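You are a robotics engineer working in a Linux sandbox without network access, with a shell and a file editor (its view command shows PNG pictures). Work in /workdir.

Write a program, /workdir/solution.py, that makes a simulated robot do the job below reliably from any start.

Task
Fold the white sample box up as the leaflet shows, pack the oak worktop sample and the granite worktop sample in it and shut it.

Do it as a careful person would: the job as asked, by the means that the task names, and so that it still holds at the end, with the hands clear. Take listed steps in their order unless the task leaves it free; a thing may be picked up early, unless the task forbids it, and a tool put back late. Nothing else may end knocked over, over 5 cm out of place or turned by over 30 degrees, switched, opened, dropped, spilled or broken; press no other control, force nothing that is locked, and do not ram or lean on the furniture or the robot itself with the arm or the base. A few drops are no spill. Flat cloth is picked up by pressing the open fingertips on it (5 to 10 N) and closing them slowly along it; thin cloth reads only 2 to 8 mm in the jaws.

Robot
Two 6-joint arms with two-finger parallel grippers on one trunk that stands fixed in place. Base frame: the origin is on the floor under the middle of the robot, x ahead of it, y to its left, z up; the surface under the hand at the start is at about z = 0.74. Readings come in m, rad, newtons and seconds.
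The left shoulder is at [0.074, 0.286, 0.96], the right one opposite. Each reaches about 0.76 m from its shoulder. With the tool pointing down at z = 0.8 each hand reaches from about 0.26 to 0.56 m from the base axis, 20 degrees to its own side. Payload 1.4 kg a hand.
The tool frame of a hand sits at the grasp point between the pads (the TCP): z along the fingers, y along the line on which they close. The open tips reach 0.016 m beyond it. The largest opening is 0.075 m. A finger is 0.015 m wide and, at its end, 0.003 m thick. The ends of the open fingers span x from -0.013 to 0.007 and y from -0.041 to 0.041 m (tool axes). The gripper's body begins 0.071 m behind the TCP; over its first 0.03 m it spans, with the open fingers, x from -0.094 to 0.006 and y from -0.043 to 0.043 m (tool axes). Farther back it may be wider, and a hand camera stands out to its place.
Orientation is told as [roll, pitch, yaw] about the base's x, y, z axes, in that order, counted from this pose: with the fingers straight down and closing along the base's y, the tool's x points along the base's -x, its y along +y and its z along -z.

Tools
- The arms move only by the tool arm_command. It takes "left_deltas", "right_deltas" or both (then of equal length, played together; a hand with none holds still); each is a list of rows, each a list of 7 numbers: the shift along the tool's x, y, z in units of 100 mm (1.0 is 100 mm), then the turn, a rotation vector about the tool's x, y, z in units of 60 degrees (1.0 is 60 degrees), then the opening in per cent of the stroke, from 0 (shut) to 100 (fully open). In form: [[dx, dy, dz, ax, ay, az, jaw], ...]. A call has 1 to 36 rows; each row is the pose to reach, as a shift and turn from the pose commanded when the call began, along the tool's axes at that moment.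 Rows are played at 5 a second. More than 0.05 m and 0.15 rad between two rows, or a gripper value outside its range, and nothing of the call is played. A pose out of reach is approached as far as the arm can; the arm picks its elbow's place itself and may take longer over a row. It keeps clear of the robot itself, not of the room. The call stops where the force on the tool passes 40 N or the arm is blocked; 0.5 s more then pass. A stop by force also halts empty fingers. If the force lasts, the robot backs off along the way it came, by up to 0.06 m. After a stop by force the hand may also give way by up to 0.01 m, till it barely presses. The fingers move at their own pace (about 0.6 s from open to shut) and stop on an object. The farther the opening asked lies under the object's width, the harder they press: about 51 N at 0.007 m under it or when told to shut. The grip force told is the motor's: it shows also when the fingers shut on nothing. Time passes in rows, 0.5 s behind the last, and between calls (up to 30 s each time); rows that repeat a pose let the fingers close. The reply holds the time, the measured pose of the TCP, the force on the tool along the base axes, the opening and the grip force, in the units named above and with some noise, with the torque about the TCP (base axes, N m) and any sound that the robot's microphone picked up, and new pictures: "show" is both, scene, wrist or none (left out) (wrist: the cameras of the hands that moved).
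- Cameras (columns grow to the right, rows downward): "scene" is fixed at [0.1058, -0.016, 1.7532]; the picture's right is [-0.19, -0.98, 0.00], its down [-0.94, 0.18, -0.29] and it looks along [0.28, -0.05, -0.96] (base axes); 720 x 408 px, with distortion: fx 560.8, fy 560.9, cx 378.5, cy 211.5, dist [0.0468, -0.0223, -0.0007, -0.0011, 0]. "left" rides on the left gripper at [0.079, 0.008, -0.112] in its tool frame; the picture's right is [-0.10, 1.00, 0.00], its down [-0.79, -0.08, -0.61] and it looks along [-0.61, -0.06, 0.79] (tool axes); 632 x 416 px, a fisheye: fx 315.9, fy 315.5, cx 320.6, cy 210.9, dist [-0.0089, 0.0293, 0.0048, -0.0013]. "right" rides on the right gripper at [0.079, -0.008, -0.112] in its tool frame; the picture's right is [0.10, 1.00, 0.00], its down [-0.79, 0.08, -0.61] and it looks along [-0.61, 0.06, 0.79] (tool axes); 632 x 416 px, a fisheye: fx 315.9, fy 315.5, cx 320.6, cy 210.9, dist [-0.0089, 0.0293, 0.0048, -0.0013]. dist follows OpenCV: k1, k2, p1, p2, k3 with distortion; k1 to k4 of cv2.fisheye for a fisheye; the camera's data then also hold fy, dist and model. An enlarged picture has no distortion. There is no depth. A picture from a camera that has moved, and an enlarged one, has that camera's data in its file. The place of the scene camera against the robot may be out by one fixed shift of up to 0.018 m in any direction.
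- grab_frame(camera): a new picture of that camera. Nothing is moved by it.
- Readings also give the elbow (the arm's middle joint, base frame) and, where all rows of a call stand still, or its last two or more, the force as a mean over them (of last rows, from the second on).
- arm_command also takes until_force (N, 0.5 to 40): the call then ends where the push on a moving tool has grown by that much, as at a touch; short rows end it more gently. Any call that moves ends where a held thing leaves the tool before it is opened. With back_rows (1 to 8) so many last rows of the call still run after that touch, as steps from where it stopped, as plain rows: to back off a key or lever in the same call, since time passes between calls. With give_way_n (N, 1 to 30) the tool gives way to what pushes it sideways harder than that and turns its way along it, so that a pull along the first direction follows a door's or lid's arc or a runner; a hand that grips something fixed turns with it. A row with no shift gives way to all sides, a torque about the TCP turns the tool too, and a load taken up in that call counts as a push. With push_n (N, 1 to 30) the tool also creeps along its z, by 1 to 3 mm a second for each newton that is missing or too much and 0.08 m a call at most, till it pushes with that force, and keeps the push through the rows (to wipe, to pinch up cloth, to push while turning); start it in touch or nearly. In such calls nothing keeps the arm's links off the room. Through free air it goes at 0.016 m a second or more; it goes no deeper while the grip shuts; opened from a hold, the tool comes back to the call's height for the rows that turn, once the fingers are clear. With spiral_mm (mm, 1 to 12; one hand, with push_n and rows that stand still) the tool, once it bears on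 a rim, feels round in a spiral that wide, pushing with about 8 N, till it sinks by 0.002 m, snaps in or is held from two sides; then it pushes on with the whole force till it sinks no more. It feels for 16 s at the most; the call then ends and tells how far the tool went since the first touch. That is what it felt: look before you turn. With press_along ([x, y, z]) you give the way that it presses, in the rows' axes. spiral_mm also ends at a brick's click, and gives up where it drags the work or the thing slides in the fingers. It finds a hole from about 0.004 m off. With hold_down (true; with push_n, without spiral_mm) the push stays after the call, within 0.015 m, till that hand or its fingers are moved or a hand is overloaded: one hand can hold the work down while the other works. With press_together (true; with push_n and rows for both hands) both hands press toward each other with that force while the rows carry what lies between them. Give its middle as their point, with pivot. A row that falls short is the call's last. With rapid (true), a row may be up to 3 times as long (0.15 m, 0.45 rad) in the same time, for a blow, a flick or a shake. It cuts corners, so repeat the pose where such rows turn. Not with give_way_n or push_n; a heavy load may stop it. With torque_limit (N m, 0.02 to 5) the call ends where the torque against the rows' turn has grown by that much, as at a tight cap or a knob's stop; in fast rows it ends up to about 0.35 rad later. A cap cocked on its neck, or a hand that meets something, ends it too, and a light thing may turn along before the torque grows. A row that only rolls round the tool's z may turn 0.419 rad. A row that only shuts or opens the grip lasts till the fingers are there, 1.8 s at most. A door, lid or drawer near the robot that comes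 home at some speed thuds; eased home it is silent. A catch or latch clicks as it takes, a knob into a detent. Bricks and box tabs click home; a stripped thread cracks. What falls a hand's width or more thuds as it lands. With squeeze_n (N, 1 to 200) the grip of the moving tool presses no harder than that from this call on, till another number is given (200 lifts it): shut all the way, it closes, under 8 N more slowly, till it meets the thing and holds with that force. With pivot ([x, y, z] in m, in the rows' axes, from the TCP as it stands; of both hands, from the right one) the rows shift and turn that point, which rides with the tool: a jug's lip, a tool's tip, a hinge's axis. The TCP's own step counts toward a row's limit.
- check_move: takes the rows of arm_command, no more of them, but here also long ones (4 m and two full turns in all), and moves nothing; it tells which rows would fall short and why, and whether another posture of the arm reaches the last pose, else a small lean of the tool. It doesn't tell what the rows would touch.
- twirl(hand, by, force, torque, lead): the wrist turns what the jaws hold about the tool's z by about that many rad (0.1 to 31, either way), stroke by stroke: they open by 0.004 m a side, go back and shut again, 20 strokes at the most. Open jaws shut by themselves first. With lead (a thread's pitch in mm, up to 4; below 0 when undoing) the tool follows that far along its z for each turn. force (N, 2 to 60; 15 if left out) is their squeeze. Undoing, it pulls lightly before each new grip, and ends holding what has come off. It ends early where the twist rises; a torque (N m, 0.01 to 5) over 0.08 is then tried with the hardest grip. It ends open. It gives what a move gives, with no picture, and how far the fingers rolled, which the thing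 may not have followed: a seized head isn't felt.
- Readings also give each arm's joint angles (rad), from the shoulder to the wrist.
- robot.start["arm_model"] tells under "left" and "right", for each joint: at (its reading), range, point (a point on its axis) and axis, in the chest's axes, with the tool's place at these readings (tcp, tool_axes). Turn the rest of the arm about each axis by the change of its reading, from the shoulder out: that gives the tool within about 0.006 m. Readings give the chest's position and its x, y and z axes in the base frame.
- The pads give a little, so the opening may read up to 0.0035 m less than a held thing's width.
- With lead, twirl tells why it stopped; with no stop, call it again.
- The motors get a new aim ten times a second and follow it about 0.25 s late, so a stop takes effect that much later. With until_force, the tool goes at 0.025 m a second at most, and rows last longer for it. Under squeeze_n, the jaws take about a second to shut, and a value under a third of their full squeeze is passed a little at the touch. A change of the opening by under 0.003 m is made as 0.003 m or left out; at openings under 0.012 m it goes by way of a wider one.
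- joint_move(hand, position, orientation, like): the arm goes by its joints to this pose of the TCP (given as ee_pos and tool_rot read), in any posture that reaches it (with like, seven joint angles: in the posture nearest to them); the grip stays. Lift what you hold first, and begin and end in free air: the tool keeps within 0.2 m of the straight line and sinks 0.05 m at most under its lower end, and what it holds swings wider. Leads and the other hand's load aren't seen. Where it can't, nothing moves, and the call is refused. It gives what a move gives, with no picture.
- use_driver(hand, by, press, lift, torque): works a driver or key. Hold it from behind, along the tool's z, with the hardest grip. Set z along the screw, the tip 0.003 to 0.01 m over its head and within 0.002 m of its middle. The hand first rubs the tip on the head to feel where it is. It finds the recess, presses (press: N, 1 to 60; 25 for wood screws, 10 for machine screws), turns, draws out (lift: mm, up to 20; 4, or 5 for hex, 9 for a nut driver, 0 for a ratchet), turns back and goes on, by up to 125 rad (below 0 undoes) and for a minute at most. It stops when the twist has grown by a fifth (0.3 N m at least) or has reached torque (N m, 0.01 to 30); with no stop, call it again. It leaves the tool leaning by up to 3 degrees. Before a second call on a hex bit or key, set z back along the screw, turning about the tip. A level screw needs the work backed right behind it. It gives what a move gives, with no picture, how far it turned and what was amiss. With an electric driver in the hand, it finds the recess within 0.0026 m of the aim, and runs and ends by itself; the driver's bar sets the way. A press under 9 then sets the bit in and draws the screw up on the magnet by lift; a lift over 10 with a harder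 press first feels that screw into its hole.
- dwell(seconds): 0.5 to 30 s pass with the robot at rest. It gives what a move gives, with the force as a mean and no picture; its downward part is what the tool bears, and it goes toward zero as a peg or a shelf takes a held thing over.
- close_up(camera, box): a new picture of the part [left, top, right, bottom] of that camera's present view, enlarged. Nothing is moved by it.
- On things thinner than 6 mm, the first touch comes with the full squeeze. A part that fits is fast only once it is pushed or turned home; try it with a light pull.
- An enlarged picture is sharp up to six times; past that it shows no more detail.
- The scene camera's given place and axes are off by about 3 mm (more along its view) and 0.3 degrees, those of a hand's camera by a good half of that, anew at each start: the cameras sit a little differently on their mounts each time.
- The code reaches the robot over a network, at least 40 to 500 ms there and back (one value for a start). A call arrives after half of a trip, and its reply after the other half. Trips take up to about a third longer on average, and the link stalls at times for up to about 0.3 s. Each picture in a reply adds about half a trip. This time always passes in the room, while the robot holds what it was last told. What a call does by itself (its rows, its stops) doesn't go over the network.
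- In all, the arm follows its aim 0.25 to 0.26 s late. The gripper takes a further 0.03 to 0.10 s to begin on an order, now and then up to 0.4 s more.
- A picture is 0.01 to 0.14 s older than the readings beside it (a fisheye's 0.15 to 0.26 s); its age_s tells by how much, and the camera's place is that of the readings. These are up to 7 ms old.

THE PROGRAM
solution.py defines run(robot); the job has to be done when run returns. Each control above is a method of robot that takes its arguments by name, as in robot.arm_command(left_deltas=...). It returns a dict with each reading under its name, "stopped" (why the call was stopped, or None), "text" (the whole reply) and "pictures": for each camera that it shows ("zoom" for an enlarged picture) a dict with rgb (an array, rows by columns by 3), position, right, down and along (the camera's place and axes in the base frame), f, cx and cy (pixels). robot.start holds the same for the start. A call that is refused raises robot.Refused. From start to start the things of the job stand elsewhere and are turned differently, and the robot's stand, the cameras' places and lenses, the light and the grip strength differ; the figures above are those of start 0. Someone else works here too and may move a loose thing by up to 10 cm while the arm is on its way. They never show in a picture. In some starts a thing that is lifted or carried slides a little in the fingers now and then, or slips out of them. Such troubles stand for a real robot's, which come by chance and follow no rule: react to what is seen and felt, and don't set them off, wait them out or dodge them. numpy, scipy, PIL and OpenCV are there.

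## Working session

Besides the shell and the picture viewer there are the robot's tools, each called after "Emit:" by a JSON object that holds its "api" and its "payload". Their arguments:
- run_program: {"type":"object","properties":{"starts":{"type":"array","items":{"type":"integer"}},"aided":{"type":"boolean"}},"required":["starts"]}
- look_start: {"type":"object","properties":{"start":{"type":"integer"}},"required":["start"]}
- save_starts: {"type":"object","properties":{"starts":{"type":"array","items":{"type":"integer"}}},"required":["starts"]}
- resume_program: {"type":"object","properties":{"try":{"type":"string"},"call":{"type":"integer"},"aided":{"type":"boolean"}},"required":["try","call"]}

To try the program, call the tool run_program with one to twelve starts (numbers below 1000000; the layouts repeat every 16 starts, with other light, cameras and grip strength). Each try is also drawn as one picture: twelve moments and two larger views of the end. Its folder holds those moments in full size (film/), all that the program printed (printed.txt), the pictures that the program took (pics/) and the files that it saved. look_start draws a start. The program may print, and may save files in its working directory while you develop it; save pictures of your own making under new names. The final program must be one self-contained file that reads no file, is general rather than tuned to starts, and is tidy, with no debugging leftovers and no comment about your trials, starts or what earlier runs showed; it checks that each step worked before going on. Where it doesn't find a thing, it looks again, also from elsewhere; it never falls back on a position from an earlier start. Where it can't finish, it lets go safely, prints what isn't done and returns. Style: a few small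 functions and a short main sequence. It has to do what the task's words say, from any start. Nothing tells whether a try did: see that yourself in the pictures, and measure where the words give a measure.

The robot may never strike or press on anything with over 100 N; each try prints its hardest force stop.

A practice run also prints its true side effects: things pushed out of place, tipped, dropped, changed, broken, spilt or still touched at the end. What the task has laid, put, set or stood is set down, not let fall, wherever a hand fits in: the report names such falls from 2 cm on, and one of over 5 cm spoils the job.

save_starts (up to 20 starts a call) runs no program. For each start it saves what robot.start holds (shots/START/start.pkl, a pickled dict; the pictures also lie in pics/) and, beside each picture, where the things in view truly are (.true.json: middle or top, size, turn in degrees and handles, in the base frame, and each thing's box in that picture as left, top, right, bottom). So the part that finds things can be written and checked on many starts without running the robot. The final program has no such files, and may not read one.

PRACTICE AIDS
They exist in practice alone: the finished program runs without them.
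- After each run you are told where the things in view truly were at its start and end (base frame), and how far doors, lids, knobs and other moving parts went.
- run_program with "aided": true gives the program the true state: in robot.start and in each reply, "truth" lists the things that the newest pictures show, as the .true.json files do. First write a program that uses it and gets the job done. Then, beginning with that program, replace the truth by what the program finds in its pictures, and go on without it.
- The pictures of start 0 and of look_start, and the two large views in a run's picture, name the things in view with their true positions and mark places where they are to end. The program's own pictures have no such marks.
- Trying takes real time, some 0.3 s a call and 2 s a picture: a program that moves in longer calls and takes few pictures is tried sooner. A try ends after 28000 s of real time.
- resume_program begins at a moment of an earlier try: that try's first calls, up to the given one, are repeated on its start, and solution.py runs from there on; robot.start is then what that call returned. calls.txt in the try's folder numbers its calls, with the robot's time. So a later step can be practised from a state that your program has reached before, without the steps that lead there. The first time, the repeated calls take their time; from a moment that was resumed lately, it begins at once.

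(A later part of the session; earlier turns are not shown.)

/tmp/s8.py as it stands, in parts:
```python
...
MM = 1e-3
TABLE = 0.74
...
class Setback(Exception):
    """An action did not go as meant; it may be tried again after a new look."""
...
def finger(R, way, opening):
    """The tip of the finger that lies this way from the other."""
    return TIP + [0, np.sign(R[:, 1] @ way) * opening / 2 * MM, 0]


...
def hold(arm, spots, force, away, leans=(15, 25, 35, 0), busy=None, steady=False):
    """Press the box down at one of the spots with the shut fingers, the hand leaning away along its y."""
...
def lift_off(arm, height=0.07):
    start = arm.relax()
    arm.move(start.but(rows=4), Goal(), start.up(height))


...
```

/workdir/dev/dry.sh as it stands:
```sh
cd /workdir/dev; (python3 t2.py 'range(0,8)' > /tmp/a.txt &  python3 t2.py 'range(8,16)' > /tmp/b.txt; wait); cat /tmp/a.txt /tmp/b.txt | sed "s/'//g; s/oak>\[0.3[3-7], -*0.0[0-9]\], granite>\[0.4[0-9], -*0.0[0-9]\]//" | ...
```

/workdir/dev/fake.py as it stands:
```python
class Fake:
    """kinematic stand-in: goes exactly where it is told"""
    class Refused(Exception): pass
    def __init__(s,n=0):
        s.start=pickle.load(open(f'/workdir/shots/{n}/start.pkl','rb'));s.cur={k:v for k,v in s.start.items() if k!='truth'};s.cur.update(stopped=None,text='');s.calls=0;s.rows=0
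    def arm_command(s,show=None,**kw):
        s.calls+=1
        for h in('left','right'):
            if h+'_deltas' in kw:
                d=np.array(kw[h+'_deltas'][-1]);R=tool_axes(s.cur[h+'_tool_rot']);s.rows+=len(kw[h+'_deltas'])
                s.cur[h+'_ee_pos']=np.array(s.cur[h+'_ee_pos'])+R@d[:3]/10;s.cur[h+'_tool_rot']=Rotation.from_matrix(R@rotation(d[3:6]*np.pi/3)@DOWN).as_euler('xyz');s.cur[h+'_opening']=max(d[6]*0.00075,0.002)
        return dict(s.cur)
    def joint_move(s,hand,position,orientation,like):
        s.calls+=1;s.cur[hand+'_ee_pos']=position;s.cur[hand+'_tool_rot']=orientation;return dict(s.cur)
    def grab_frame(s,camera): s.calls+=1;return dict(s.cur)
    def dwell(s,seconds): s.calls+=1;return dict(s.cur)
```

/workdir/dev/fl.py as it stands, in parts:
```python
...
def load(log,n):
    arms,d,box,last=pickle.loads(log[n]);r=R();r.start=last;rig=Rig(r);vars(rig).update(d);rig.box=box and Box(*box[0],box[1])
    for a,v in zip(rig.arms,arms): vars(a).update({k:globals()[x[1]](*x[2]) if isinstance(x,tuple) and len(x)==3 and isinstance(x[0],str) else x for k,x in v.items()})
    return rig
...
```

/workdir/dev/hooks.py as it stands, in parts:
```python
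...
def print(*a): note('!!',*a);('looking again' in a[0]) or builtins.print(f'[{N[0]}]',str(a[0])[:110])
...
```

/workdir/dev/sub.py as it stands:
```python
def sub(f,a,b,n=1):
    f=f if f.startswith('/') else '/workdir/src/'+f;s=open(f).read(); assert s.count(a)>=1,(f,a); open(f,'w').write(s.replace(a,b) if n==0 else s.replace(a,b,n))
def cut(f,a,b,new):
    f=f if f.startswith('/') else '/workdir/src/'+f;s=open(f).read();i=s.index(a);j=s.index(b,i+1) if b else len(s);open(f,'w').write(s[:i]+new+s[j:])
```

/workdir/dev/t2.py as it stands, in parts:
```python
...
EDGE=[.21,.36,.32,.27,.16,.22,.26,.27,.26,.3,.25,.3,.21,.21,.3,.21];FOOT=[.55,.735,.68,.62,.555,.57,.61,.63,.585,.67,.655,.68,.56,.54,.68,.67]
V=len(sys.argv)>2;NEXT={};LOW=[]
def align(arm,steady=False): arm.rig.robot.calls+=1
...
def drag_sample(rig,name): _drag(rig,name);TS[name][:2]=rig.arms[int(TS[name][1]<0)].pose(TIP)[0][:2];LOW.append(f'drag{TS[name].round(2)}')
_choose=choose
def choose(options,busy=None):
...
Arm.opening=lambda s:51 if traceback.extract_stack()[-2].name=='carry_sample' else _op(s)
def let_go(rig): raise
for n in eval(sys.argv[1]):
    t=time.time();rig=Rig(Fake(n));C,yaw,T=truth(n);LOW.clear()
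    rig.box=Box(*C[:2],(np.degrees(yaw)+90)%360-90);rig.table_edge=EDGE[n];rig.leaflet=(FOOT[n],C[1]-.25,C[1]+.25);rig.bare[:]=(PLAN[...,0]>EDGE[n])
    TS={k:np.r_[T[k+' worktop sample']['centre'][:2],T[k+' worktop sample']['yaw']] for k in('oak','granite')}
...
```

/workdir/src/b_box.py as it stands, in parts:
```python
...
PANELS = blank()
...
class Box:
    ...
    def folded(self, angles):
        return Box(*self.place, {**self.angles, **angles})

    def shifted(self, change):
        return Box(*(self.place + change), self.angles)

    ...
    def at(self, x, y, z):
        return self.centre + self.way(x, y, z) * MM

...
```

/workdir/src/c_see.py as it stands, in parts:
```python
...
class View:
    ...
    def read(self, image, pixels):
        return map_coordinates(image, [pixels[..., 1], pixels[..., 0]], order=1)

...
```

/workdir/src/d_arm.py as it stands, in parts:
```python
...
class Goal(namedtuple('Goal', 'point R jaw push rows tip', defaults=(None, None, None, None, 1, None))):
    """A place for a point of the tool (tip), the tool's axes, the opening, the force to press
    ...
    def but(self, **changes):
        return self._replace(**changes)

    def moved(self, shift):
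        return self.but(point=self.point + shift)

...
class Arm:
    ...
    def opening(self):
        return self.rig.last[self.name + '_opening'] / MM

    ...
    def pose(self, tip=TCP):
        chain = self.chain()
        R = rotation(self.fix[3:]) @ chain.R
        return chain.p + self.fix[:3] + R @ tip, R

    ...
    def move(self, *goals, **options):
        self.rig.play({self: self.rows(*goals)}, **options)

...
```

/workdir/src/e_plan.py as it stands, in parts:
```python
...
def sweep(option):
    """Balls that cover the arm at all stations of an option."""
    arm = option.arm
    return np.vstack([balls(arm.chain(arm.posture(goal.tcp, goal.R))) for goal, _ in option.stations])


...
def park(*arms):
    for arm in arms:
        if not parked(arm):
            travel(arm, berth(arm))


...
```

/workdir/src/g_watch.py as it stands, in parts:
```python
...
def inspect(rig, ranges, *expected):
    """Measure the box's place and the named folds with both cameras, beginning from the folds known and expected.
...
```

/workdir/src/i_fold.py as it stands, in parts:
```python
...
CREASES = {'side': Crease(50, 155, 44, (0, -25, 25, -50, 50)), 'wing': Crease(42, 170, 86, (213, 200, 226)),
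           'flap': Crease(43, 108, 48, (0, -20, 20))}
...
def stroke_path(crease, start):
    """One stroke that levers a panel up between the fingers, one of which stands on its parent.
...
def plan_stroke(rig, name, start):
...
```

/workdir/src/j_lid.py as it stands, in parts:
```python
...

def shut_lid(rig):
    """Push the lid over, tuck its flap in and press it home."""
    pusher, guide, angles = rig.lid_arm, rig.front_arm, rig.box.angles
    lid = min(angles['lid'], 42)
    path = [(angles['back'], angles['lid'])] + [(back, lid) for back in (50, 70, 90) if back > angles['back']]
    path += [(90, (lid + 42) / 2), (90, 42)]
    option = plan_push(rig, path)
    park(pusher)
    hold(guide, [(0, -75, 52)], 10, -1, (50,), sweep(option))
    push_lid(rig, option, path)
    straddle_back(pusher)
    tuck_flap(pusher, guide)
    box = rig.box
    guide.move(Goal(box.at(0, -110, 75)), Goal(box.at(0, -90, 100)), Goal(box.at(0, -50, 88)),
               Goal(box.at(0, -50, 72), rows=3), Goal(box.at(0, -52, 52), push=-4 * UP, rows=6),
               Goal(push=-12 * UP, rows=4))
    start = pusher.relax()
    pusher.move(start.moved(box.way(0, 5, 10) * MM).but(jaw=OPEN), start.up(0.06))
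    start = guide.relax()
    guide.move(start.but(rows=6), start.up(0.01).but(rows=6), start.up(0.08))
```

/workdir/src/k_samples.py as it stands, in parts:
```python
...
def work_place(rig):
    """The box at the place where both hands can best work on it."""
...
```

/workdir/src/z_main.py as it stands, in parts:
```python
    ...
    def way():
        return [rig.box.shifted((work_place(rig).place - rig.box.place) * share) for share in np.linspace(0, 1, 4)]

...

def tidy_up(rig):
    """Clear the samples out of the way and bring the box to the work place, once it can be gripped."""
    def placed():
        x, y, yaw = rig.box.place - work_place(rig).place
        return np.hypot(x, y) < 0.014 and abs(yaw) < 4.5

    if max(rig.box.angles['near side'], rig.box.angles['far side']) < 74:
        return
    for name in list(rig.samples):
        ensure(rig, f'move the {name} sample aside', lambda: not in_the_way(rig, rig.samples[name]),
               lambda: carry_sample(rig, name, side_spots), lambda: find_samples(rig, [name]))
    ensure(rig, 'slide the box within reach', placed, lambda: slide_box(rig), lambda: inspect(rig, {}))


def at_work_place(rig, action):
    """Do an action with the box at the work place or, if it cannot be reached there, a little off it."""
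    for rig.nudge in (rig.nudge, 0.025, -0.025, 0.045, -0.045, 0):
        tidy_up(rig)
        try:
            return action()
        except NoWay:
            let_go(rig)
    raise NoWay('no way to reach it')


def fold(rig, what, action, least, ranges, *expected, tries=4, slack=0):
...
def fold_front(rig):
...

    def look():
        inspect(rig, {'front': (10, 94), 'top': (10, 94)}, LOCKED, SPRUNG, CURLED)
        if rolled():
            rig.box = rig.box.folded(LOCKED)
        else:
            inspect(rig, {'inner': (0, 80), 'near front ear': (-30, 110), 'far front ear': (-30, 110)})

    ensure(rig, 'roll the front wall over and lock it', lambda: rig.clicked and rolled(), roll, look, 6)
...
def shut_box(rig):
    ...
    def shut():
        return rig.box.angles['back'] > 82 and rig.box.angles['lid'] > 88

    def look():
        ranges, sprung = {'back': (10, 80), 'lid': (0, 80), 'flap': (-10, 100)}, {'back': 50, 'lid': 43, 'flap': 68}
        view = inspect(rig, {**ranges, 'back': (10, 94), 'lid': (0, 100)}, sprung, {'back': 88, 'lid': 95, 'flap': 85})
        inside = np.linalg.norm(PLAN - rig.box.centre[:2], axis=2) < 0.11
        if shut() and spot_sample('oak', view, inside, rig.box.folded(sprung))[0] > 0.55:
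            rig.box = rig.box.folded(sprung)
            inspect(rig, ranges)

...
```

```bash
cd /workdir; cat src/h_touch.py; sed -n 1,150p src/i_fold.py
```

```text
# ---------------------------------------------------- holding and gripping card

def leading(R, way):
    """The point of the shut fingertips that comes first when they move this way."""
    return TIP + np.clip(8 * R.T @ way, -1, 1) * [8, 3, 0] * MM


def finger(R, way, opening):
    """The tip of the finger that lies this way from the other."""
    return TIP + [0, np.sign(R[:, 1] @ way) * opening / 2 * MM, 0]


def touch_down(goal, force):
    """Goals that bring the tool gently down on a place and press there."""
    return goal.up(8 * MM), Goal(), goal.up(-5 * MM).but(rows=3), Goal(), goal.but(push=-UP * force, rows=3)


def hold(arm, spots, force, away, leans=(15, 25, 35, 0), busy=None, steady=False):
    """Press the box down at one of the spots with the shut fingers, the hand leaning away along its y."""
    rig, points = arm.rig, obstacles(arm.rig)

    def pose(spot, lean, heading, spin):
        way = about(UP, heading) @ rig.box.way(0, away, 0)
        R = frame(-UP * cos(lean) - way * sin(lean), way) @ about(UP, spin)
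        return Goal(rig.box.at(*spot), R, 0, tip=leading(R, -UP))

    def options():
        for choice in itertools.product(spots, leans, (0, -30, 30, -60, 60), (0, 90, 180, 270)):
            goal, (spot, lean, heading, _) = pose(*choice), choice
            cost = spots.index(spot) / 20 + abs(lean - leans[0]) / 150 + abs(heading) / 300
            cost += max(0, 1.5 * force - arm.strength(goal)) / 10
            yield Option(arm, choice, cost, [(goal.up(0.07), points), (goal, points)])

    choice = choose(options(), body(arm.other) if busy is None else busy).choice
    travel(arm, pose(*choice).up(0.07))
    align(arm, steady)
    goal = pose(*choice)
    arm.move(*touch_down(goal, min(force, 0.65 * arm.strength(goal))))


def lift_off(arm, height=0.07):
    start = arm.relax()
    arm.move(start.but(rows=4), Goal(), start.up(height))


def grip_goal(box, name, spot, into, skew, flip):
    """The pose that grips a panel at a spot, the fingers pointing into it, but for a skew."""
    point, R = box.on(name, *spot)
    way = about(UP, skew) @ [*into, 0]
    return Goal(point, frame(R @ way, R @ np.cross(way, UP) * flip), tip=TCP)


def grip_options(arm, shapes, name, spots, into, skews=(0, -15, 15, -30, 30), cost=lambda skew, flip: abs(skew) / 60):
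    """Ways to grip a panel and to keep hold of it while the box goes through these shapes."""
    clouds = [obstacles(arm.rig, box=shape) for shape in shapes]
    for spot, skew, flip in itertools.product(spots, skews, (1, -1)):
        choice = name, spot, into, skew, flip
        stations = [(grip_goal(shape, *choice), points) for shape, points in zip(shapes, clouds)]
        ends = [(goal.back(0.045), points) for goal, points in (stations[0], stations[-1])]
        yield Option(arm, choice, cost(skew, flip) + spots.index(spot) / 20, ends + stations)


def take(option, angles, jaw, steady=False):
    """Grip the card as planned, bringing it to these angles; returns the grip's pose as a function of the folds."""
    arm = option.arm

    def pose(angles):
        return grip_goal(arm.rig.box.folded(angles), *option.choice)

    def astride():
        return pose(angles).but(point=(pose(angles).point + pose({}).point) / 2, jaw=jaw)

    start = astride().back(0.045)
    travel(arm, start.up(0.04) if start.R[2, 2] > -0.8 else start)
    align(arm, steady)
    arm.move(astride().back(0.045), astride().but(rows=3), Goal(), pose(angles).but(jaw=0, rows=3), Goal(rows=3))
    if arm.opening() < 1:
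        raise Setback('the fingers missed the card')
    return pose


def letting_go(goal, jaw=32):
    """Goals that open the fingers and draw them off the card."""
    return Goal(jaw=jaw), Goal(rows=2), goal.back(0.048)


def let_go(rig):
    """After a setback: end all pushes, open the fingers and draw the hands back."""
    for arm in rig.arms:
        if parked(arm):
            continue
        start = arm.relax()
        for goals in ((start, Goal(jaw=OPEN * (arm.opening() > 1)), Goal(rows=3)),
                      (start.back(0.04).up(0.01),), (start.back(0.04).up(0.06),)):
            with contextlib.suppress(Setback):
                arm.move(*goals, squeeze_n=200)


# ------------------------------------------------------------------- folding

# A panel that is levered up: its length, how far it is bent, the least angle that it
# must spring back to, and places along its hinge where the hand may stand.
Crease = namedtuple('Crease', 'length goal least stands')
CREASES = {'side': Crease(50, 155, 44, (0, -25, 25, -50, 50)), 'wing': Crease(42, 170, 86, (213, 200, 226)),
           'flap': Crease(43, 108, 48, (0, -20, 20))}
FLAT_DIP, STROKE_LEAN = -3.5, 35
STROKE_PRESS = -22 * UP


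def stroke_path(crease, start):
    """One stroke that levers a panel up between the fingers, one of which stands on its parent.

    Returns how far inside the hinge that finger stands, whether the stroke gets
    to the goal, and rows of the fold's angle, the hand's lean and the opening.
    """
    length, goal = crease[:2]
    inset, leans = min(52, 70 - 4 * (start < 6) - length * cos(start)), np.linspace(0, STROKE_LEAN, 8)
    reach = (length * sin(start) + 1.5 + inset * sin(leans)) / length
    last, square = reach[-1] > 1.15, STROKE_LEAN + 90
    angles = np.minimum(goal, leans + np.degrees(np.arcsin(np.minimum(reach, 1))))
    end = goal if last else angles[-1]
    if last:
        angles = np.linspace(start, min(goal, square), 8)
    path = [(angle, lean, min(OPEN, inset * cos(lean) + length * cos(angle - lean) + 1.5))
            for angle, lean in zip(angles, leans)]
    for angle in np.linspace(angles[-1], end, int((end - angles[-1]) / 7) + 2)[1:]:
        radius = inset * sin(STROKE_LEAN)
        x, z = inset + radius * cos(angle) + 1.4 * sin(angle), radius * sin(angle) - 1.4 * cos(angle) - 1.4
        path.append((angle, np.degrees(np.arctan2(z, x)), np.hypot(x, z)) if angle > square else path[-1])
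    return inset, last, path


def stroke_goal(box, name, inset, stand, skew, flip, lean, opening):
    """The pose of a stroke, given by the fingertip that stands inside the hinge."""
    panel = PANELS[name]
    outward = box.way(*panel.outward, 0)
    hinge = np.cross(outward, UP)
    R = about(hinge, lean) @ about(outward, skew) @ frame(-UP, flip * hinge)
    foot = np.array(panel.outward) * (panel.hinge - inset) + np.abs(panel.outward[::-1]) * stand
    return Goal(box.at(*foot, 3), R, tip=finger(R, -outward, opening + 2) + (leading(R, -UP) - TIP) * [1, 0, 0])


def plan_stroke(rig, name, start):
    crease = CREASES[name.split()[-1]]
    inset, _, path = stroke_path(crease, start)
    clouds = [obstacles(rig, {name: angle}) for angle in (start, path[3][0], path[7][0], path[-1][0])]

    def options():
        for stand, skew, flip in itertools.product(crease.stands, (0, -10, 10, -20, 20, -30, 30), (1, -1)):
            pose = functools.partial(stroke_goal, rig.box, name, inset, stand, skew, flip)
            first = pose(FLAT_DIP * (start < 6), OPEN)
            if first.point[0] < rig.table_edge + 0.025:
                continue
            pressed = [goal.but(push=STROKE_PRESS) for goal in (first, *(pose(*path[k][1:]) for k in (3, 7, -1)))]
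            free = first.up(0.065), pose(STROKE_LEAN, OPEN).up(0.03), pose(STROKE_LEAN / 2, OPEN).up(0.065)
            stations = [(goal, clouds[0]) for goal in free] + list(zip(pressed, clouds))
            for arm in rig.arms:
                cost = max(0, 22 - arm.strength(pressed[2])) / 10 + abs(skew) / 60 + abs(stand - crease.stands[0]) / 400
                yield Option(arm, (inset, stand, skew, flip), cost, stations)

    return choose(options())


def lever(rig, name):
    """Fold a panel on by one stroke.

    A flat one is first lifted by friction on its edge. Too little push lets the edge slip
    and too much drags the box, so the push is varied from try to try.
    """
    crease, start = CREASES[name.split()[-1]], max(0, rig.box.angles[name])
    inset, last, path = stroke_path(crease, start)
    arm, choice = plan_stroke(rig, name, start)[:2]
    flat, outward = start < 6, rig.box.way(*PANELS[name].outward, 0)
    press, inward, pinch = STROKE_PRESS, -2 * outward, 0 if last else 8

    def pose(lean, opening):
        return stroke_goal(rig.box, name, *choice, lean, opening)

    if flat:
        inward, pinch = -outward * ((4, 5.5, 2.5)[rig.flat_strokes[name] % 3] - outward[0]), 22
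        rig.flat_strokes[name] += 1
    park(arm.other)
    travel(arm, pose(FLAT_DIP * flat, OPEN).up(0.065).but(jaw=OPEN))
    align(arm)
    arm.move(*touch_down(pose(FLAT_DIP * flat, OPEN), 13), Goal(push=press, rows=3))
    opening = min(OPEN, inset + crease.length * cos(start) + 1.5)
    goals = [pose(lean, gap).but(jaw=gap - pinch, push=press + inward * (1 + (angle > 110)), rows=1 + flat)
             for angle, lean, gap in ((start, 0, opening), *path[1:])]
    if flat:
        arm.move(pose(FLAT_DIP, opening).but(push=press + inward, rows=2), goals[0].but(R=None, rows=6),
                 goals[0].but(rows=8), *(goal.but(rows=4) for goal in goals[1:4]), squeeze_n=12)
        goals = goals[4:]
    free = pose(STROKE_LEAN, OPEN).but(jaw=OPEN)
    goals += [Goal(push=press + inward, rows=6 if last else 3),
              pose(*path[7][1:]).but(jaw=path[7][2], push=press, rows=3), free.but(push=0.6 * press, rows=4),
              Goal(push=0.3 * press, rows=2), Goal(rows=2), free.up(0.03), pose(STROKE_LEAN / 2, OPEN).up(0.065)]
    arm.move(*goals, squeeze_n=24 if last else 9)


def hold_lid(rig, busy=None, steady=False):
    hold(rig.lid_arm, [(0, 215, 3), (-30, 215, 3), (0, 190, 3)], 20, 1, busy=busy, steady=steady)


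def side_goal(box, name, stand, lean, skew, spin, angle, force=0, gap=0):
    """The pose in which the shut fingertips push a side over from outside, or wait a gap short of it."""
    sign = PANELS[name].outward[0]
    edge, axes = box.folded({name: angle}).on(name, 136.5 * sign, stand, -CARD / 2 - gap)
    outward, upright = box.way(sign, 0, 0), max(angle, 90)
    R = about(np.cross(UP, outward), lean) @ about(outward, skew) @ frame(-UP, box.way(0, spin, 0))
    return Goal(edge - 9 * MM * (outward * cos(upright) + UP * sin(upright)), R, 0,
                force * unit(axes[:, 2] - 0.3 * UP * (angle > 120)), 2, leading(R, -outward))


def press_side(rig, name):
    """Push a side over and press it down hard, as its ears resist, so that it springs back to upright."""
    arm, start = rig.front_arm, rig.box.angles[name]
    force, clouds = 26 if start < 80 else 28, [obstacles(rig, {name: angle}) for angle in (start, 150)]

    def options():
        for choice in itertools.product((0, -20, -40), (0, 15, -15), (0, 15, -15, 30, -30), (1, -1)):
            first, last = side_goal(rig.box, name, *choice, start, 0, 12), side_goal(rig.box, name, *choice, 152, force)
            cost = max(0, 32 - arm.strength(last)) / 10 + np.abs(choice[:3]) @ (0.004, 0.01, 0.01)
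            yield Option(arm, choice, cost, [(first.up(0.05), clouds[0]), (first, clouds[0]), (last, clouds[1])])

    def pose(*state):
        return side_goal(rig.box, name, *option.choice, *state)

    option = choose(options())
    park(arm)
    hold_lid(rig, sweep(option))
    travel(arm, pose(start, 0, 12).up(0.05))
    align(arm, steady=True)
    over = [pose(angle, np.interp(angle, (start, 140), (0.5, 6))) for angle in np.linspace(start, 140, 8)]
    arm.move(pose(start, 0, 12), Goal(), *over, over[-1])
    arm.move(pose(152, force).but(rows=6), pose(152, force).but(rows=11), over[-1].but(rows=4),
             *(pose(angle) for angle in (125, 110, 95, 85)), pose(85, 0, 10).up(0.05))
    lift_off(arm.other)


def fold_ear(rig, name, goal=160):
    """Swing an ear well in, so that it springs back to square, while the other hand holds the box."""
    side, (_, end) = PANELS[name].parent, PANELS[name].outward
    across, start, rest = PANELS[side].outward[0], rig.box.angles[name], 0.6 * (goal - 15)
    arm, skews = rig.front_arm if end < 0 else rig.lid_arm, (0, -6, 6, -15, 15, -30, 30)
    spot = (134, 120.5) if name == 'far back ear' else (130 * across, 117.3 * end)

    def cost(skew, flip):
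        """The fingers' broad heel had best point away from the hinge, or else be tilted up off the side."""
```

```bash
cd /workdir/dev; cat > fl2.py <<'E'
from fl import *
import glob
for run in sorted(sum((glob.glob(f'/workdir/runs/{b}_start*') for b in sys.argv[1:]),[])):
    log=pickle.load(open(f'{run}/log.pkl','rb'));dbg=open(f'{run}/dbg.txt').read();out=[]
    for m in re.finditer(r'\[(\d+)\] see (ns|nw)=(-?\d+)/(-?\d+)',dbg):
        n=int(m[1]);name=dict(ns='near side',nw='near wing')[m[2]]
        if load(log,n-1).box.angles[name]>=6: continue
        for k in range(n-8,n):
            rig=load(log,k);A=[a for a in rig.arms if rig.last[a.name+'_force'][2]>9 and a.opening()>70]
            if A:
                a=A[0];B=rig.box;p,Rm=a.pose();o=a.opening();w=B.way(*PANELS[name].outward,0);h=PANELS[name].hinge
                t=[p+Rm@finger(Rm,s*w,o) for s in (-1,1)];L=CREASES[name.split()[1]].length;d=(t[1]-B.centre)@w*1e3-h-L
                out.append(f"{m[2]}={m[4]}[card {(t[1][0]-rig.table_edge)*1e3+d*abs(w[0]):.0f} fin {(t[1][0]-rig.table_edge)*1e3:.0f} dz {(t[1][2]-t[0][2])*1e3:.1f}]");break
    print(run.split('/')[-1],f'{rig.table_edge:.3f}',*out[:3],*out[3:][-2:])
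E
python3 fl2.py 132 142
```

```text
Traceback (most recent call last):
  File "/workdir/dev/fl2.py", line 14, in <module>
    print(run.split('/')[-1],f'{rig.table_edge:.3f}',*out[:3],*out[3:][-2:])
                                ^^^
NameError: name 'rig' is not defined. Did you mean: 'Rig'?
```

```bash
cd /workdir/dev; sed -i 's/;out=\[\]$/;out=[];rig=load(log,len(log)-1)/' fl2.py; python3 fl2.py 132 142
```

```text
132_start0 0.188
132_start1 0.348 ns=19[card 25 fin 12 dz -1.4] nw=0[card -26 fin -44 dz -2.3] nw=22[card -22 fin -42 dz -1.7]
132_start10 0.264 ns=6[card 93 fin 73 dz -0.5] ns=19[card 92 fin 71 dz -0.3] nw=26[card -7 fin -21 dz -3.4]
132_start12 0.192 ns=19[card 52 fin 37 dz -1.8] nw=22[card 66 fin 49 dz -1.7]
132_start14 0.308 ns=19[card 22 fin 10 dz -1.6] nw=23[card -26 fin -47 dz -1.9]
132_start15 0.248 ns=18[card 42 fin 30 dz -1.5] nw=0[card 8 fin -8 dz -2.8] nw=0[card 7 fin -9 dz -3.0] nw=4[card 7 fin -8 dz -3.2] nw=28[card 6 fin -9 dz -2.9]
132_start2 0.316 ns=17[card 22 fin 5 dz -1.0]
132_start3 0.252 ns=17[card 53 fin 35 dz -1.1]
132_start4 0.148 ns=18[card 98 fin 82 dz -1.6] nw=4[card 111 fin 91 dz -1.4] nw=23[card 109 fin 93 dz -1.7]
132_start8 0.260 ns=20[card 37 fin 20 dz -1.5] nw=26[card -0 fin -16 dz -2.9]
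142_start0 0.188 ns=0[card 31 fin 17 dz -2.2] ns=7[card 36 fin 19 dz -1.5] nw=0[card 50 fin 32 dz -1.8] nw=21[card 47 fin 30 dz -1.8]
142_start11 0.320 ns=0[card 42 fin 26 dz -1.7] ns=18[card 53 fin 34 dz -1.1]
142_start13 0.152 ns=19[card 83 fin 70 dz -1.8] nw=24[card 97 fin 82 dz -1.7]
142_start15 0.248 ns=18[card 41 fin 28 dz -1.6] nw=0[card 10 fin -6 dz -2.7] nw=10[card 8 fin -9 dz -2.8]
142_start2 0.316 ns=17[card 21 fin 3 dz -0.7] nw=20[card -26 fin -47 dz -1.8]
142_start21 0.208 ns=14[card 53 fin 35 dz -1.6] nw=12[card 43 fin 27 dz -1.7]
142_start23 0.244 ns=15[card 10 fin -10 dz -0.7] nw=0[card 16 fin -3 dz -2.1] nw=0[card 14 fin -5 dz -2.0] nw=0[card 5 fin -13 dz -2.1] nw=23[card 17 fin -2 dz -1.4]
142_start28 0.192 ns=18[card 54 fin 39 dz -1.9] nw=20[card 65 fin 49 dz -1.8]
142_start3 0.252 ns=17[card 52 fin 34 dz -1.2] nw=14[card 12 fin -6 dz -1.8]
142_start4 0.148 ns=18[card 94 fin 79 dz -1.5] nw=21[card 110 fin 91 dz -1.4]
142_start6 0.252 ns=18[card 11 fin -7 dz -1.0] nw=0[card 10 fin -7 dz -2.5] nw=0[card 8 fin -10 dz -2.7] nw=3[card 7 fin -12 dz -2.1] nw=23[card 5 fin -13 dz -2.6]
142_start9 0.324 ns=0[card 8 fin -6 dz -3.0] ns=0[card 12 fin -3 dz -3.3] ns=0[card 15 fin -2 dz -2.6] ns=0[card 19 fin -2 dz -1.6] ns=17[card 17 fin -2 dz -0.9]
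```

```bash
cd /workdir/dev; python3 - <<'E'
exec(open('sub.py').read())
sub('i_fold.py','''def plan_stroke(rig, name, start):
    crease = CREASES[name.split()[-1]]
    inset, _, path = stroke_path(crease, start)
''','''def plan_stroke(rig, name, start):
    """Choose how to do a stroke. It needs the table under the inner finger, and no table edge in the outer one's way."""
    crease, outward = CREASES[name.split()[-1]], rig.box.way(*PANELS[name].outward, 0)
    inset, _, path = stroke_path(crease, start)
''')
sub('i_fold.py','''            if first.point[0] < rig.table_edge + 0.025:
                continue
''','''            inner = (first.point[0] - rig.table_edge) / MM
            if inner < 25 or start < 6 and 0 < inner + (inset + crease.length) * outward[0] < 21:
                continue
''')
sub('z_main.py','''def tidy_up(rig):''','''def drag_blank(rig):
    """Press on the blank, which has no side to grip yet, and drag it a little towards or away from the robot."""
    arm = rig.arms[int(rig.box.at(0, 60, 0)[1] < 0)]
    way = np.array([np.sign(work_place(rig).place[0] - rig.box.place[0]), 0, 0])
    park(arm.other)
    hold(arm, [(-30, 60, 3), (-50, 60, 3), (-50, 20, 3)], 16, arm.side * rig.box.lid_side)
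    arm.move(arm.aim.moved(0.032 * way).but(push=arm.aim.push + 6 * way, rows=10), Goal(push=arm.aim.push, rows=3))
    lift_off(arm)
    inspect(rig, {})


def has_standing_side(box):
    return max(box.angles['near side'], box.angles['far side']) > 74


def tidy_up(rig):''')
sub('z_main.py','''    if max(rig.box.angles['near side'], rig.box.angles['far side']) < 74:
        return
''','''    if not has_standing_side(rig.box):
        return
''')
sub('z_main.py','''        except NoWay:
            let_go(rig)
    raise''','''        except NoWay:
            let_go(rig)
        if not has_standing_side(rig.box):
            drag_blank(rig)
    raise''')
E
cat sh1.py; python3 sh1.py 142_start0 142_start9 142_start2 142_start3 | cut -c1-220; cat ../src/g_watch.py
```

```text
import sys
runs=sys.argv[1:];sys.argv=['x']
exec(open('fl.py').read())
for run in runs:
    log=pickle.load(open(f'/workdir/runs/{run}/log.pkl','rb'));dbg=open(f'/workdir/runs/{run}/dbg.txt').read()
    V=pickle.load(open(f'/workdir/runs/{run}/views.pkl','rb'))
    for n in [d['n'] for d in V if 'shut_lid' in d['tag']]:
        print('==',run,n,re.findall(r'(?:nw|fw)=\d+/\d+',dbg)[-1],re.findall(r'\[%d\] .*'%n,dbg)[:1])
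        for k in range(n+3,min(n+15,len(log))):
            rig=load(log,k);B=rig.box;a=rig.lid_arm;g=rig.front_arm;p,Rm=a.pose();o=a.opening()
            if o<40 or B.axes.T[1]@(p-B.centre)>0.12: continue
            Q=sorted([B.axes.T@(p+Rm@(TIP+[0,s*o/2e3,0])-B.centre)*1e3 for s in (-1,1)],key=lambda q:q[1])
            print(k,Q[0].round(),Q[1].round(),f'o{o:.0f} g{rig.last[a.name+"_grasp_force"]:.0f}',(B.axes.T@rig.last[a.name+'_force']).round(),'|',(B.axes.T@(g.pose(g.aim.tip if g.aim else TIP)[0]-B.centre)*1e3).round(),(B.axes.T@rig.last[g.name+'_force']).round())
== 142_start0 514 fw=88/88 []
519 [-0. 28. 91.] [-1. 78. 42.] o71 g0 [-1.  5.  5.] | [-18. -94.  34.] [-0. -2.  1.]
520 [-0. 27. 91.] [-1. 78. 42.] o71 g0 [-1.  4.  4.] | [  2. -75. 134.] [ 2. -1. -1.]
521 [-0. 24. 92.] [-0. 74. 43.] o71 g0 [-2.  7.  6.] | [ -1. -56.  97.] [-0. -6.  1.]
522 [ 1. 15. 91.] [ 1. 68. 48.] o68 g0 [-1.  8.  8.] | [  1. -47.  83.] [-2. -3.  3.]
523 [ 1. 10. 90.] [ 1. 66. 53.] o68 g0 [-0.  8.  9.] | [  2. -47.  72.] [1. 0. 3.]
524 [ 2.  5. 90.] [ 2. 62. 60.] o64 g0 [-3. 10. 11.] | [  1. -49.  65.] [-0. -3.  4.]
525 [ 2.  4. 89.] [ 2. 64. 64.] o64 g0 [-3. 10. 15.] | [  2. -52.  65.] [-3. -1.  2.]
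526 [ 2.  5. 89.] [ 1. 65. 65.] o65 g0 [-2.  8. 16.] | [  2. -73.  61.] [ 0.  0. -1.]
527 [ 2.  2. 94.] [ 1. 72. 67.] o75 g0 [-3.  4.  3.] | [  2. -74.  60.] [-1. -0. -2.]
528 [  1.  18. 132.] [ -0.  88. 106.] o75 g0 [ 4. -2. -1.] | [  2. -74.  61.] [ 0.  1. -2.]
== 142_start9 532 fw=88/87 []
537 [-1. 27. 83.] [-1. 79. 36.] o71 g0 [-2.  3.  1.] | [ -3. -74.  52.] [-2.  1.  8.]
538 [-1. 26. 83.] [-1. 79. 36.] o71 g0 [-2.  1.  1.] | [ -2. -76. 134.] [ 2. -0. -1.]
539 [-0. 26. 85.] [ 0. 78. 37.] o71 g0 [1. 4. 0.] | [ -3. -52. 107.] [-4. -4.  3.]
540 [-1. 22. 79.] [-1. 77. 39.] o68 g0 [-4.  7.  4.] | [ -3. -53.  82.] [ 0. -5.  0.]
541 [-1. 17. 73.] [-1. 76. 39.] o68 g0 [-4.  7.  4.] | [ -2. -54.  67.] [-1. -2.  2.]
542 [-0. 14. 67.] [-0. 74. 42.] o65 g2 [-4.  7.  5.] | [ -2. -55.  56.] [-1. -3.  0.]
543 [ 1. 12. 66.] [ 0. 73. 45.] o64 g0 [-2.  6.  5.] | [ -1. -61.  55.] [-1. -1. -2.]
544 [ 1. 15. 57.] [ 1. 77. 38.] o65 g1 [-5.  4.  2.] | [  1. -78.  58.] [-2.  2. -0.]
545 [ 3. 17. 54.] [ 3. 79. 37.] o64 g0 [-3.  2.  2.] | [ -3. -57.  45.] [-2. -0. 14.]
546 [  4.  12. 116.] [ 4. 84. 96.] o75 g0 [ 0.  1. -1.] | [ -6. -68.  56.] [-2.  0. 13.]
== 142_start9 554 fw=88/87 ['[554]  align hold r [0. 0. 0.] [0. 0. 0. 0. 0. 0.] err [17.8 -7. ] -0.9']
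== 142_start2 501 fw=92/91 []
506 [-3. 28. 80.] [-4. 80. 32.] o71 g0 [-1.  1.  0.] | [  0. -72.  50.] [-1.  1.  7.]
507 [-3. 28. 80.] [-4. 80. 32.] o71 g0 [-1.  2.  1.] | [ -1. -74. 132.] [ 4. -1. -1.]
508 [-0. 26. 83.] [-0. 78. 35.] o71 g1 [0. 4. 1.] | [ -1. -51. 106.] [-1. -6.  2.]
509 [-1. 23. 75.] [-1. 78. 36.] o68 g1 [-2.  5.  2.] | [ -1. -53.  79.] [-1. -3.  2.]
510 [-1. 16. 70.] [-1. 75. 37.] o68 g0 [-2.  6.  3.] | [ -1. -52.  65.] [-0. -2.  1.]
511 [-0. 14. 65.] [-1. 73. 40.] o65 g0 [-6.  9.  5.] | [ -1. -53.  56.] [-1. -2. -0.]
512 [-0. 14. 64.] [-0. 75. 43.] o65 g0 [-5.  7.  5.] | [ -1. -60.  54.] [-3. -1. -0.]
513 [-1. 16. 53.] [-1. 78. 35.] o65 g1 [-1.  2.  2.] | [  3. -76.  58.] [-2.  2.  0.]
514 [-2. 19. 50.] [-2. 82. 33.] o65 g0 [-2.  1.  1.] | [ -0. -54.  44.] [ 0. -0. 14.]
515 [ -2.  15. 106.] [-4. 87. 86.] o75 g0 [ 2. -0. -2.] | [ -3. -66.  55.] [-1.  0. 13.]
== 142_start3 449 fw=90/89 []
454 [-3. 28. 80.] [-3. 80. 32.] o71 g0 [-2.  3.  2.] | [ -2. -78.  50.] [ 0. -0.  7.]
455 [-3. 28. 80.] [-3. 80. 32.] o71 g0 [-2.  2.  1.] | [ -2. -74. 131.] [ 6. -2. -2.]
456 [-0. 25. 84.] [ 1. 77. 35.] o71 g0 [1. 3. 0.] | [ -2. -53. 106.] [ 1. -5.  2.]
457 [-0. 24. 74.] [-0. 79. 34.] o68 g0 [-3.  6.  2.] | [ -1. -53.  81.] [-0. -4.  2.]
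458 [-0. 18. 70.] [-0. 77. 36.] o68 g0 [-3.  6.  3.] | [ -0. -54.  68.] [ 0. -3.  2.]
459 [ 0. 16. 64.] [ 0. 76. 39.] o65 g0 [-3.  7.  4.] | [  0. -55.  56.] [ 1. -2.  0.]
460 [-0. 15. 61.] [-0. 76. 41.] o64 g0 [-2.  6.  4.] | [ -1. -63.  56.] [ 2. -3. -1.]
461 [ 0. 17. 53.] [ 0. 80. 35.] o65 g0 [-3.  2.  3.] | [  1. -77.  59.] [ 2.  1. -1.]
462 [ 1. 19. 51.] [ 1. 82. 34.] o65 g0 [-2.  2.  2.] | [ -3. -57.  44.] [ 0.  2. 13.]
463 [  0.  15. 108.] [-0. 87. 89.] o75 g0 [-2.  1. -2.] | [ -6. -69.  55.] [-0.  0. 12.]
# ---------------------------------------------------------- watching the box

def fit(box, views, ranges, freedom=1.0):
    """Fit the box, lying about as given, to the pictures, and search the named folds through their ranges."""
    fullest = max(views, key=lambda view: len(support(box, view)))
    for view in views:
        view.correct(np.zeros(6))
    box = box.shifted(slide(box, fullest))
    if ranges:
        box = unfold(refine(box, views, freedom=freedom, reaches=(5, 3))[0], views, ranges)
    held = LOCKED if box.angles['inner'] > 80 else ()
    loose = [(name, 6 if name in ranges else 3) for name in NAMES[1:]
             if name in ranges or name not in held and max(box.angles[name], box.angles[PANELS[name].parent]) > 3]
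    return refine(box, views, loose, freedom)[0]


def align(arm, steady=False):
    """Take up from a look how the hand truly stands to the box.

    Steady keeps the box's reckoned place, by which the other hand is working. A poor
    match is a setback; less is asked of the next one, as the box is inspected in between.
    """
    rig, view = arm.rig, arm.look()
    if len(support(rig.box, view)) <= 40:
        return
    seen = fit(rig.box, [view], {}, 0.2)
    arm.in_doubt = agreement(seen, view) < (0.35 if arm.in_doubt else 0.55)
    if arm.in_doubt or steady and np.linalg.norm(seen.centre - rig.box.centre) > 0.012:
        raise Setback('the box is not as it was')
    rig.box = rig.box if steady else seen
    back = about(UP, rig.box.place[2] - seen.place[2])
    p = back @ (view.pivot + view.error[:3] - seen.centre) + rig.box.centre
    arm.fix = np.r_[p - view.pivot, rotation_vector(back @ rotation(view.error[3:]))]


def best_fit(guesses, views, ranges):
    """The guess that fits the pictures best, fitted, or None if the first picture bears out none."""
    fits = []
    for guess in guesses:
        if len(support(guess, views[0])) > 40:
            box = fit(guess, views, ranges)
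            if agreement(box, views[0]) > 0.65:
                fits.append((evidence(box, views), box))
    return max(fits, key=lambda pair: pair[0])[1] if fits else None


def search(rig, ranges, shapes):
    """Look for the box all over the table."""
    for (x, y), arm in itertools.product(LOOKOUTS[:3], rig.arms):
        park(arm.other)
        view = face(arm, np.array([x, y, TABLE]), 0.45)
        yaws = rig.box.place[2] + np.arange(-45, 46, 3)
        box = best_fit([guess for shape in shapes for guess in locate(shape, view, yaws)[:2]], [view], ranges)
        if box and box.place[0] < rig.leaflet[0]:
            return box
    raise Unfinished('the box was lost from sight')


def inspect(rig, ranges, *expected):
    """Measure the box's place and the named folds with both cameras, beginning from the folds known and expected.

    Returns the nearer picture.
    """
    shapes = [rig.box.folded(angles) for angles in ({}, *expected)]
    chosen = np.isin(SURFACE_PANEL, [NAMES.index(name) for name in ranges or ['floor']])
    spot = (2 * shapes[-1].surface()[chosen].mean(0) + rig.box.centre) / 3
    arm = min(rig.arms, key=lambda arm: parked(arm) - 0.1 * arm.side * np.sign(spot[1]))
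    park(arm.other)
    views = [face(arm, spot, 0.32), arm.other.look()]
    rig.box = best_fit(shapes, views, ranges) or search(rig, ranges, shapes)
    return views[0]
```

```bash
cd /workdir/dev; cat > q1.py <<'E'
from fl import *
import glob
for run in sorted(glob.glob('/workdir/runs/142_start*')+glob.glob('/workdir/runs/132_start*')):
    log=pickle.load(open(f'{run}/log.pkl','rb'));V=pickle.load(open(f'{run}/views.pkl','rb'))
    for n in [d['n'] for d in V if 'shut_lid' in d['tag']]:
        out=[]
        for k in range(n+1,min(n+6,len(log))):
            rig=load(log,k);B=rig.box;g=rig.front_arm
            if g.aim is None or g.aim.push[2]>-1: continue
            out.append(str((B.axes.T@(g.pose(g.aim.tip)[0]-B.centre)*1e3).round().astype(int)))
        print(run[14:],n,*out,'z',(B.axes.T@g.pose()[1][:,2]*10).round(),'y',(B.axes.T@g.pose()[1][:,1]*10).round(),'x',(B.axes.T@g.pose()[1][:,0]*10).round())
E
python3 q1.py
```

```text
132_start1 558 [ -6 -77  50] [ -6 -77  50] [ -6 -77  50] z [-0.  8. -6.] y [-10.   0.   0.] x [-0. -6. -8.]
132_start10 527 [ -2 -85  42] [-11 -92  30] [-11 -92  30] z [-0.  8. -6.] y [-10.  -0.   0.] x [-0. -6. -8.]
132_start12 548 [ -9 -80  49] [ -9 -80  49] [ -9 -80  49] z [-0.  8. -6.] y [10.  0. -0.] x [-0. -6. -8.]
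132_start14 458 [  1 -73  50] [  1 -73  50] [  1 -73  50] z [-0.  8. -6.] y [0. 6. 8.] x [-10.   0.   0.]
132_start4 540 [  2 -70  51] [  2 -70  51] [  1 -71  51] z [-0.  8. -6.] y [-10.   0.   0.] x [-0. -6. -8.]
132_start4 568 [ -2 -73  51] [ -2 -73  51] [ -2 -73  51] z [-0.  8. -6.] y [0. 6. 8.] x [-10.  -0.   0.]
132_start8 517 [-14 -95  30] [-16 -96  29] [-16 -96  29] z [-0.  8. -6.] y [-10.   0.   0.] x [-0. -6. -8.]
142_start0 514 [-11 -86  41] [-17 -92  33] [-18 -92  33] [-18 -96  30] z [-0.  7. -7.] y [-10.   0.   1.] x [-1. -7. -7.]
142_start11 485 [  5 -71  51] [  5 -71  51] [  5 -71  51] [  5 -71  51] [  5 -72  51] z [ 0.  8. -6.] y [-10.  -0.  -0.] x [ 0. -6. -8.]
142_start13 452 [-19 -95  31] [-19 -95  31] [-20 -95  31] [-19 -95  31] z [-0.  7. -7.] y [-10.   0.   1.] x [-1. -7. -7.]
142_start15 465 [ -1 -76  49] [ -1 -76  49] [ -1 -76  49] [ -2 -76  49] z [-0.  8. -7.] y [0. 7. 8.] x [-10.  -0.   0.]
142_start2 501 [  0 -73  48] [  0 -73  48] [  0 -74  48] [  0 -74  48] z [ 0.  8. -6.] y [-0.  6.  8.] x [-10.  -0.  -0.]
142_start21 452 [ -2 -77  49] [ -2 -77  49] [ -2 -77  49] [ -2 -77  49] z [-0.  8. -7.] y [0. 7. 8.] x [-10.   0.   0.]
142_start3 449 [ -2 -79  48] [ -2 -79  48] [ -2 -80  48] [ -2 -80  48] z [-0.  7. -7.] y [0. 7. 7.] x [-10.   0.   0.]
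142_start4 514 [  0 -73  51] [  0 -72  51] [  0 -72  51] [  0 -73  51] z [-0.  8. -6.] y [0. 6. 8.] x [-10.   0.   0.]
142_start6 498 [ -1 -74  50] [ -1 -74  50] [ -1 -74  50] [ -1 -74  50] z [-0.  8. -6.] y [-0.  6.  8.] x [-10.  -0.  -0.]
142_start9 532 [ -3 -76  49] [ -3 -76  50] [ -3 -76  50] [ -3 -76  50] z [-0.  8. -6.] y [-0.  6.  8.] x [-10.  -0.   0.]
142_start9 554 z [  2.   1. -10.] y [ 1. 10.  1.] x [-10.   1.  -2.]
```

```bash
cd /workdir/dev; python3 - <<'E'
exec(open('sub.py').read())
sub('h_touch.py',"leans=(15, 25, 35, 0), busy=None, steady=False):","leans=(15, 25, 35, 0), busy=None, steady=False, spins=(0, 90, 180, 270)):")
sub('h_touch.py',"(0, -30, 30, -60, 60), (0, 90, 180, 270)):","(0, -30, 30, -60, 60), spins):")
sub('j_lid.py','''def shut_lid(rig):''','''def hold_front(arm, busy):
    """Press on the narrow top of the front wall, aiming further in if the fingers slip off it."""
    for y in (-74, -70, -66):
        hold(arm, [(0, y, 52)], 10, -1, (50,), busy, spins=(90, 270))
        if arm.pose(arm.aim.tip)[0][2] > TABLE + 0.044:
            return
        lift_off(arm)
    raise Setback('the fingers slipped off the front wall')


def shut_lid(rig):''')
sub('j_lid.py','''    hold(guide, [(0, -75, 52)], 10, -1, (50,), sweep(option))
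''','''    hold_front(guide, sweep(option))
''')
s=open('t2.py').read().replace("rig.bare[:]=","rig.table_sides={-1:-.6,1:SIDE[n]};rig.bare[:]=").replace("V=len(sys.argv)","SIDE=[.55,.71,.72,.55,.64,.5,.55,.59,.61,.55,.55,.62,.56,.6,.7,.55]\nV=len(sys.argv)").replace("_choose=choose","_db=drag_blank\ndef drag_blank(rig):\n    NEXT['box']=rig.box.shifted([np.sign(work_place(rig).place[0]-rig.box.place[0])*.03,0,0]);LOW.append('dragblank');_db(rig)\n_choose=choose")
open('t2.py','w').write(s)
E
tail -9 ../runs/142_start9/dbg.txt | cut -c1-200; sh dry.sh
```

```text
[521] granite [ 468. -556.   21.] err [18. -8.] 1
[528] see  moved [-0.2 -4.  -0.4] err [17.  -4.4] -0.8 0.90 0.68
[530] granite [448. -20.  99.] err [22.  1.] 2
[551] see back=87/88 lid=30/95* flap=93/85* moved [ 1.9 -6.8 -0.2] err [17.8 -7. ] -0.9 0.74 0.70
[554]  align hold r [0. 0. 0.] [0. 0. 0. 0. 0. 0.] err [17.8 -7. ] -0.9
[554] !! shut the lid: the box is not as it was; looking again
[560] see back=84/88 lid=96/95 flap=55/85* moved [ 1.3 -0.4 -0.2] err [19.2 -7.4] -1.1 0.92 0.68
[560] !! done
[561] real 1931
shut the lid: the fingers slipped off the front wall; looking again
0 the fingers slipped off the front wall [ensure, ensure, <lambda>, at_work_place, <lambda>, shut_lid, hold_front] [oak>[0.41, 0.38], fold_ear:0.7, oak>[0.33, -0.03], granite>[0.4, -0.03]] 344 4067 12
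shut the lid: the fingers slipped off the front wall; looking again
1 the fingers slipped off the front wall [ensure, ensure, <lambda>, at_work_place, <lambda>, shut_lid, hold_front] [plan_stroke:0.8, granite>[0.45, -0.46], fold_ear:0.7, oak>[0.38, -0.03], granite>[0.45, -0.03]] 329 3794 11
shut the lid: the fingers slipped off the front wall; looking again
2 the fingers slipped off the front wall [ensure, ensure, <lambda>, at_work_place, <lambda>, shut_lid, hold_front] [oak>[0.41, 0.48], granite>[0.45, -0.44], fold_ear:0.7, ] 340 3911 11
shut the lid: the fingers slipped off the front wall; looking again
3 the fingers slipped off the front wall [ensure, ensure, <lambda>, at_work_place, <lambda>, shut_lid, hold_front] [oak>[0.41, 0.38], fold_ear:0.7, ] 323 3861 11
shut the lid: the fingers slipped off the front wall; looking again
4 the fingers slipped off the front wall [ensure, ensure, <lambda>, at_work_place, <lambda>, shut_lid, hold_front] [plan_stroke:0.8, granite>[0.41, -0.46], fold_ear:0.7, oak>[0.33, -0.03], granite>[0.4, -0.03]] 339 3973 11
shut the lid: the fingers slipped off the front wall; looking again
5 the fingers slipped off the front wall [ensure, ensure, <lambda>, at_work_place, <lambda>, shut_lid, hold_front] [oak>[0.41, 0.38], fold_ear:0.7, ] 322 3873 10
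shut the lid: the fingers slipped off the front wall; looking again
6 the fingers slipped off the front wall [ensure, ensure, <lambda>, at_work_place, <lambda>, shut_lid, hold_front] [oak>[0.41, 0.38], fold_ear:0.7, ] 324 3853 11
shut the lid: the fingers slipped off the front wall; looking again
7 the fingers slipped off the front wall [ensure, ensure, <lambda>, at_work_place, <lambda>, shut_lid, hold_front] [oak>[0.41, 0.38], granite>[0.41, -0.46], fold_ear:0.7, ] 327 3931 12
shut the lid: the fingers slipped off the front wall; looking again
8 the fingers slipped off the front wall [ensure, ensure, <lambda>, at_work_place, <lambda>, shut_lid, hold_front] [plan_stroke:0.1, fold_ear:0.7, ] 312 3786 10
shut the lid: the fingers slipped off the front wall; looking again
9 the fingers slipped off the front wall [ensure, ensure, <lambda>, at_work_place, <lambda>, shut_lid, hold_front] [NO plan_stroke, oak>[0.41, 0.38], fold_ear:0.7, oak>[0.35, -0.03], NO plan_carry, drag[   0.4   -0.5 -160. ], granite>[0.43, -0.03]] 340 4099 12
fold the near wing up: no way to reach it; looking again
10 no way to reach it [at_work_place, <lambda>, lever, lever, plan_stroke, choose, choose] [NO plan_stroke, oak>[0.41, 0.38], fold_ear:0.7, NO plan_stroke] 193 2284 6
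shut the lid: the fingers slipped off the front wall; looking again
11 the fingers slipped off the front wall [ensure, ensure, <lambda>, at_work_place, <lambda>, shut_lid, hold_front] [oak>[0.41, 0.38], fold_ear:0.7, ] 333 3895 11
shut the lid: the fingers slipped off the front wall; looking again
12 the fingers slipped off the front wall [ensure, ensure, <lambda>, at_work_place, <lambda>, shut_lid, hold_front] [oak>[0.41, 0.44], fold_ear:0.7, oak>[0.41, 0.03], granite>[0.34, 0.03]] 334 3934 11
shut the lid: the fingers slipped off the front wall; looking again
13 the fingers slipped off the front wall [ensure, ensure, <lambda>, at_work_place, <lambda>, shut_lid, hold_front] [NO plan_stroke, granite>[0.45, -0.44], fold_ear:0.7, oak>[0.32, -0.03], granite>[0.39, -0.03]] 342 4069 12
shut the lid: the fingers slipped off the front wall; looking again
14 the fingers slipped off the front wall [ensure, ensure, <lambda>, at_work_place, <lambda>, shut_lid, hold_front] [granite>[0.41, -0.46], fold_ear:0.7, ] 329 3847 11
shut the lid: the fingers slipped off the front wall; looking again
15 the fingers slipped off the front wall [ensure, ensure, <lambda>, at_work_place, <lambda>, shut_lid, hold_front] [granite>[0.41, -0.46], fold_ear:0.7, NO plan_carry, drag[ 0.6  0.2 90. ], plan_carry:0.2, ] 320 3766 12
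```

```bash
cd /workdir/dev; python3 - <<'E'
exec(open('sub.py').read())
cut('z_main.py','''    def look():
        ranges, sprung''','''        inside = np''','''    def look():
        ranges, sprung = {'back': (10, 80), 'lid': (0, 80), 'flap': (-10, 100)}, {'back': 50, 'lid': 43, 'flap': 68}
        view = inspect(rig, {**ranges, 'back': (10, 94), 'lid': (0, 100)}, sprung, SHUT)
        if rig.box.angles['back'] > 82 and not shut():
            rig.box = rig.box.folded(SHUT)
            view = inspect(rig, {'lid': (60, 100)})
''')
s=open('t2.py').read().replace("{-1:-.6,","{-1:{1:-.624,2:-.596,14:-.624}.get(n,-.69),").replace("def let_go(rig): raise","def let_go(rig):\n    if not isinstance(sys.exc_info()[1],NoWay): raise\ndef hold_front(arm,busy): hold(arm, [(0, -74, 52)], 10, -1, (50,), busy, spins=(90, 270))")
open('t2.py','w').write(s)
E
grep -n "^LOCKED\|^SPRUNG\|^CURLED" ../src/*.py; sed -n '/^def shut_box/,/^def run/p' ../src/z_main.py
```

```text
../src/b_box.py:43:LOCKED = dict.fromkeys(('front', 'top', 'inner', 'near side', 'far side', 'near front ear', 'far front ear'), 89.6)
../src/i_fold.py:183:CURLED, SPRUNG = front_folds(45, 47, 0), front_folds(52, 45, 66)
def shut_box(rig):
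    """Shut the lid till it is seen to stay down and to hide the oak, as an open box has much the same outline."""
    def shut():
        return rig.box.angles['back'] > 82 and rig.box.angles['lid'] > 88

    def look():
        ranges, sprung = {'back': (10, 80), 'lid': (0, 80), 'flap': (-10, 100)}, {'back': 50, 'lid': 43, 'flap': 68}
        view = inspect(rig, {**ranges, 'back': (10, 94), 'lid': (0, 100)}, sprung, SHUT)
        if rig.box.angles['back'] > 82 and not shut():
            rig.box = rig.box.folded(SHUT)
            view = inspect(rig, {'lid': (60, 100)})
        inside = np.linalg.norm(PLAN - rig.box.centre[:2], axis=2) < 0.11
        if shut() and spot_sample('oak', view, inside, rig.box.folded(sprung))[0] > 0.55:
            rig.box = rig.box.folded(sprung)
            inspect(rig, ranges)

    ensure(rig, 'shut the lid', shut, lambda: at_work_place(rig, lambda: shut_lid(rig)), look, 6)


def run(robot):
```

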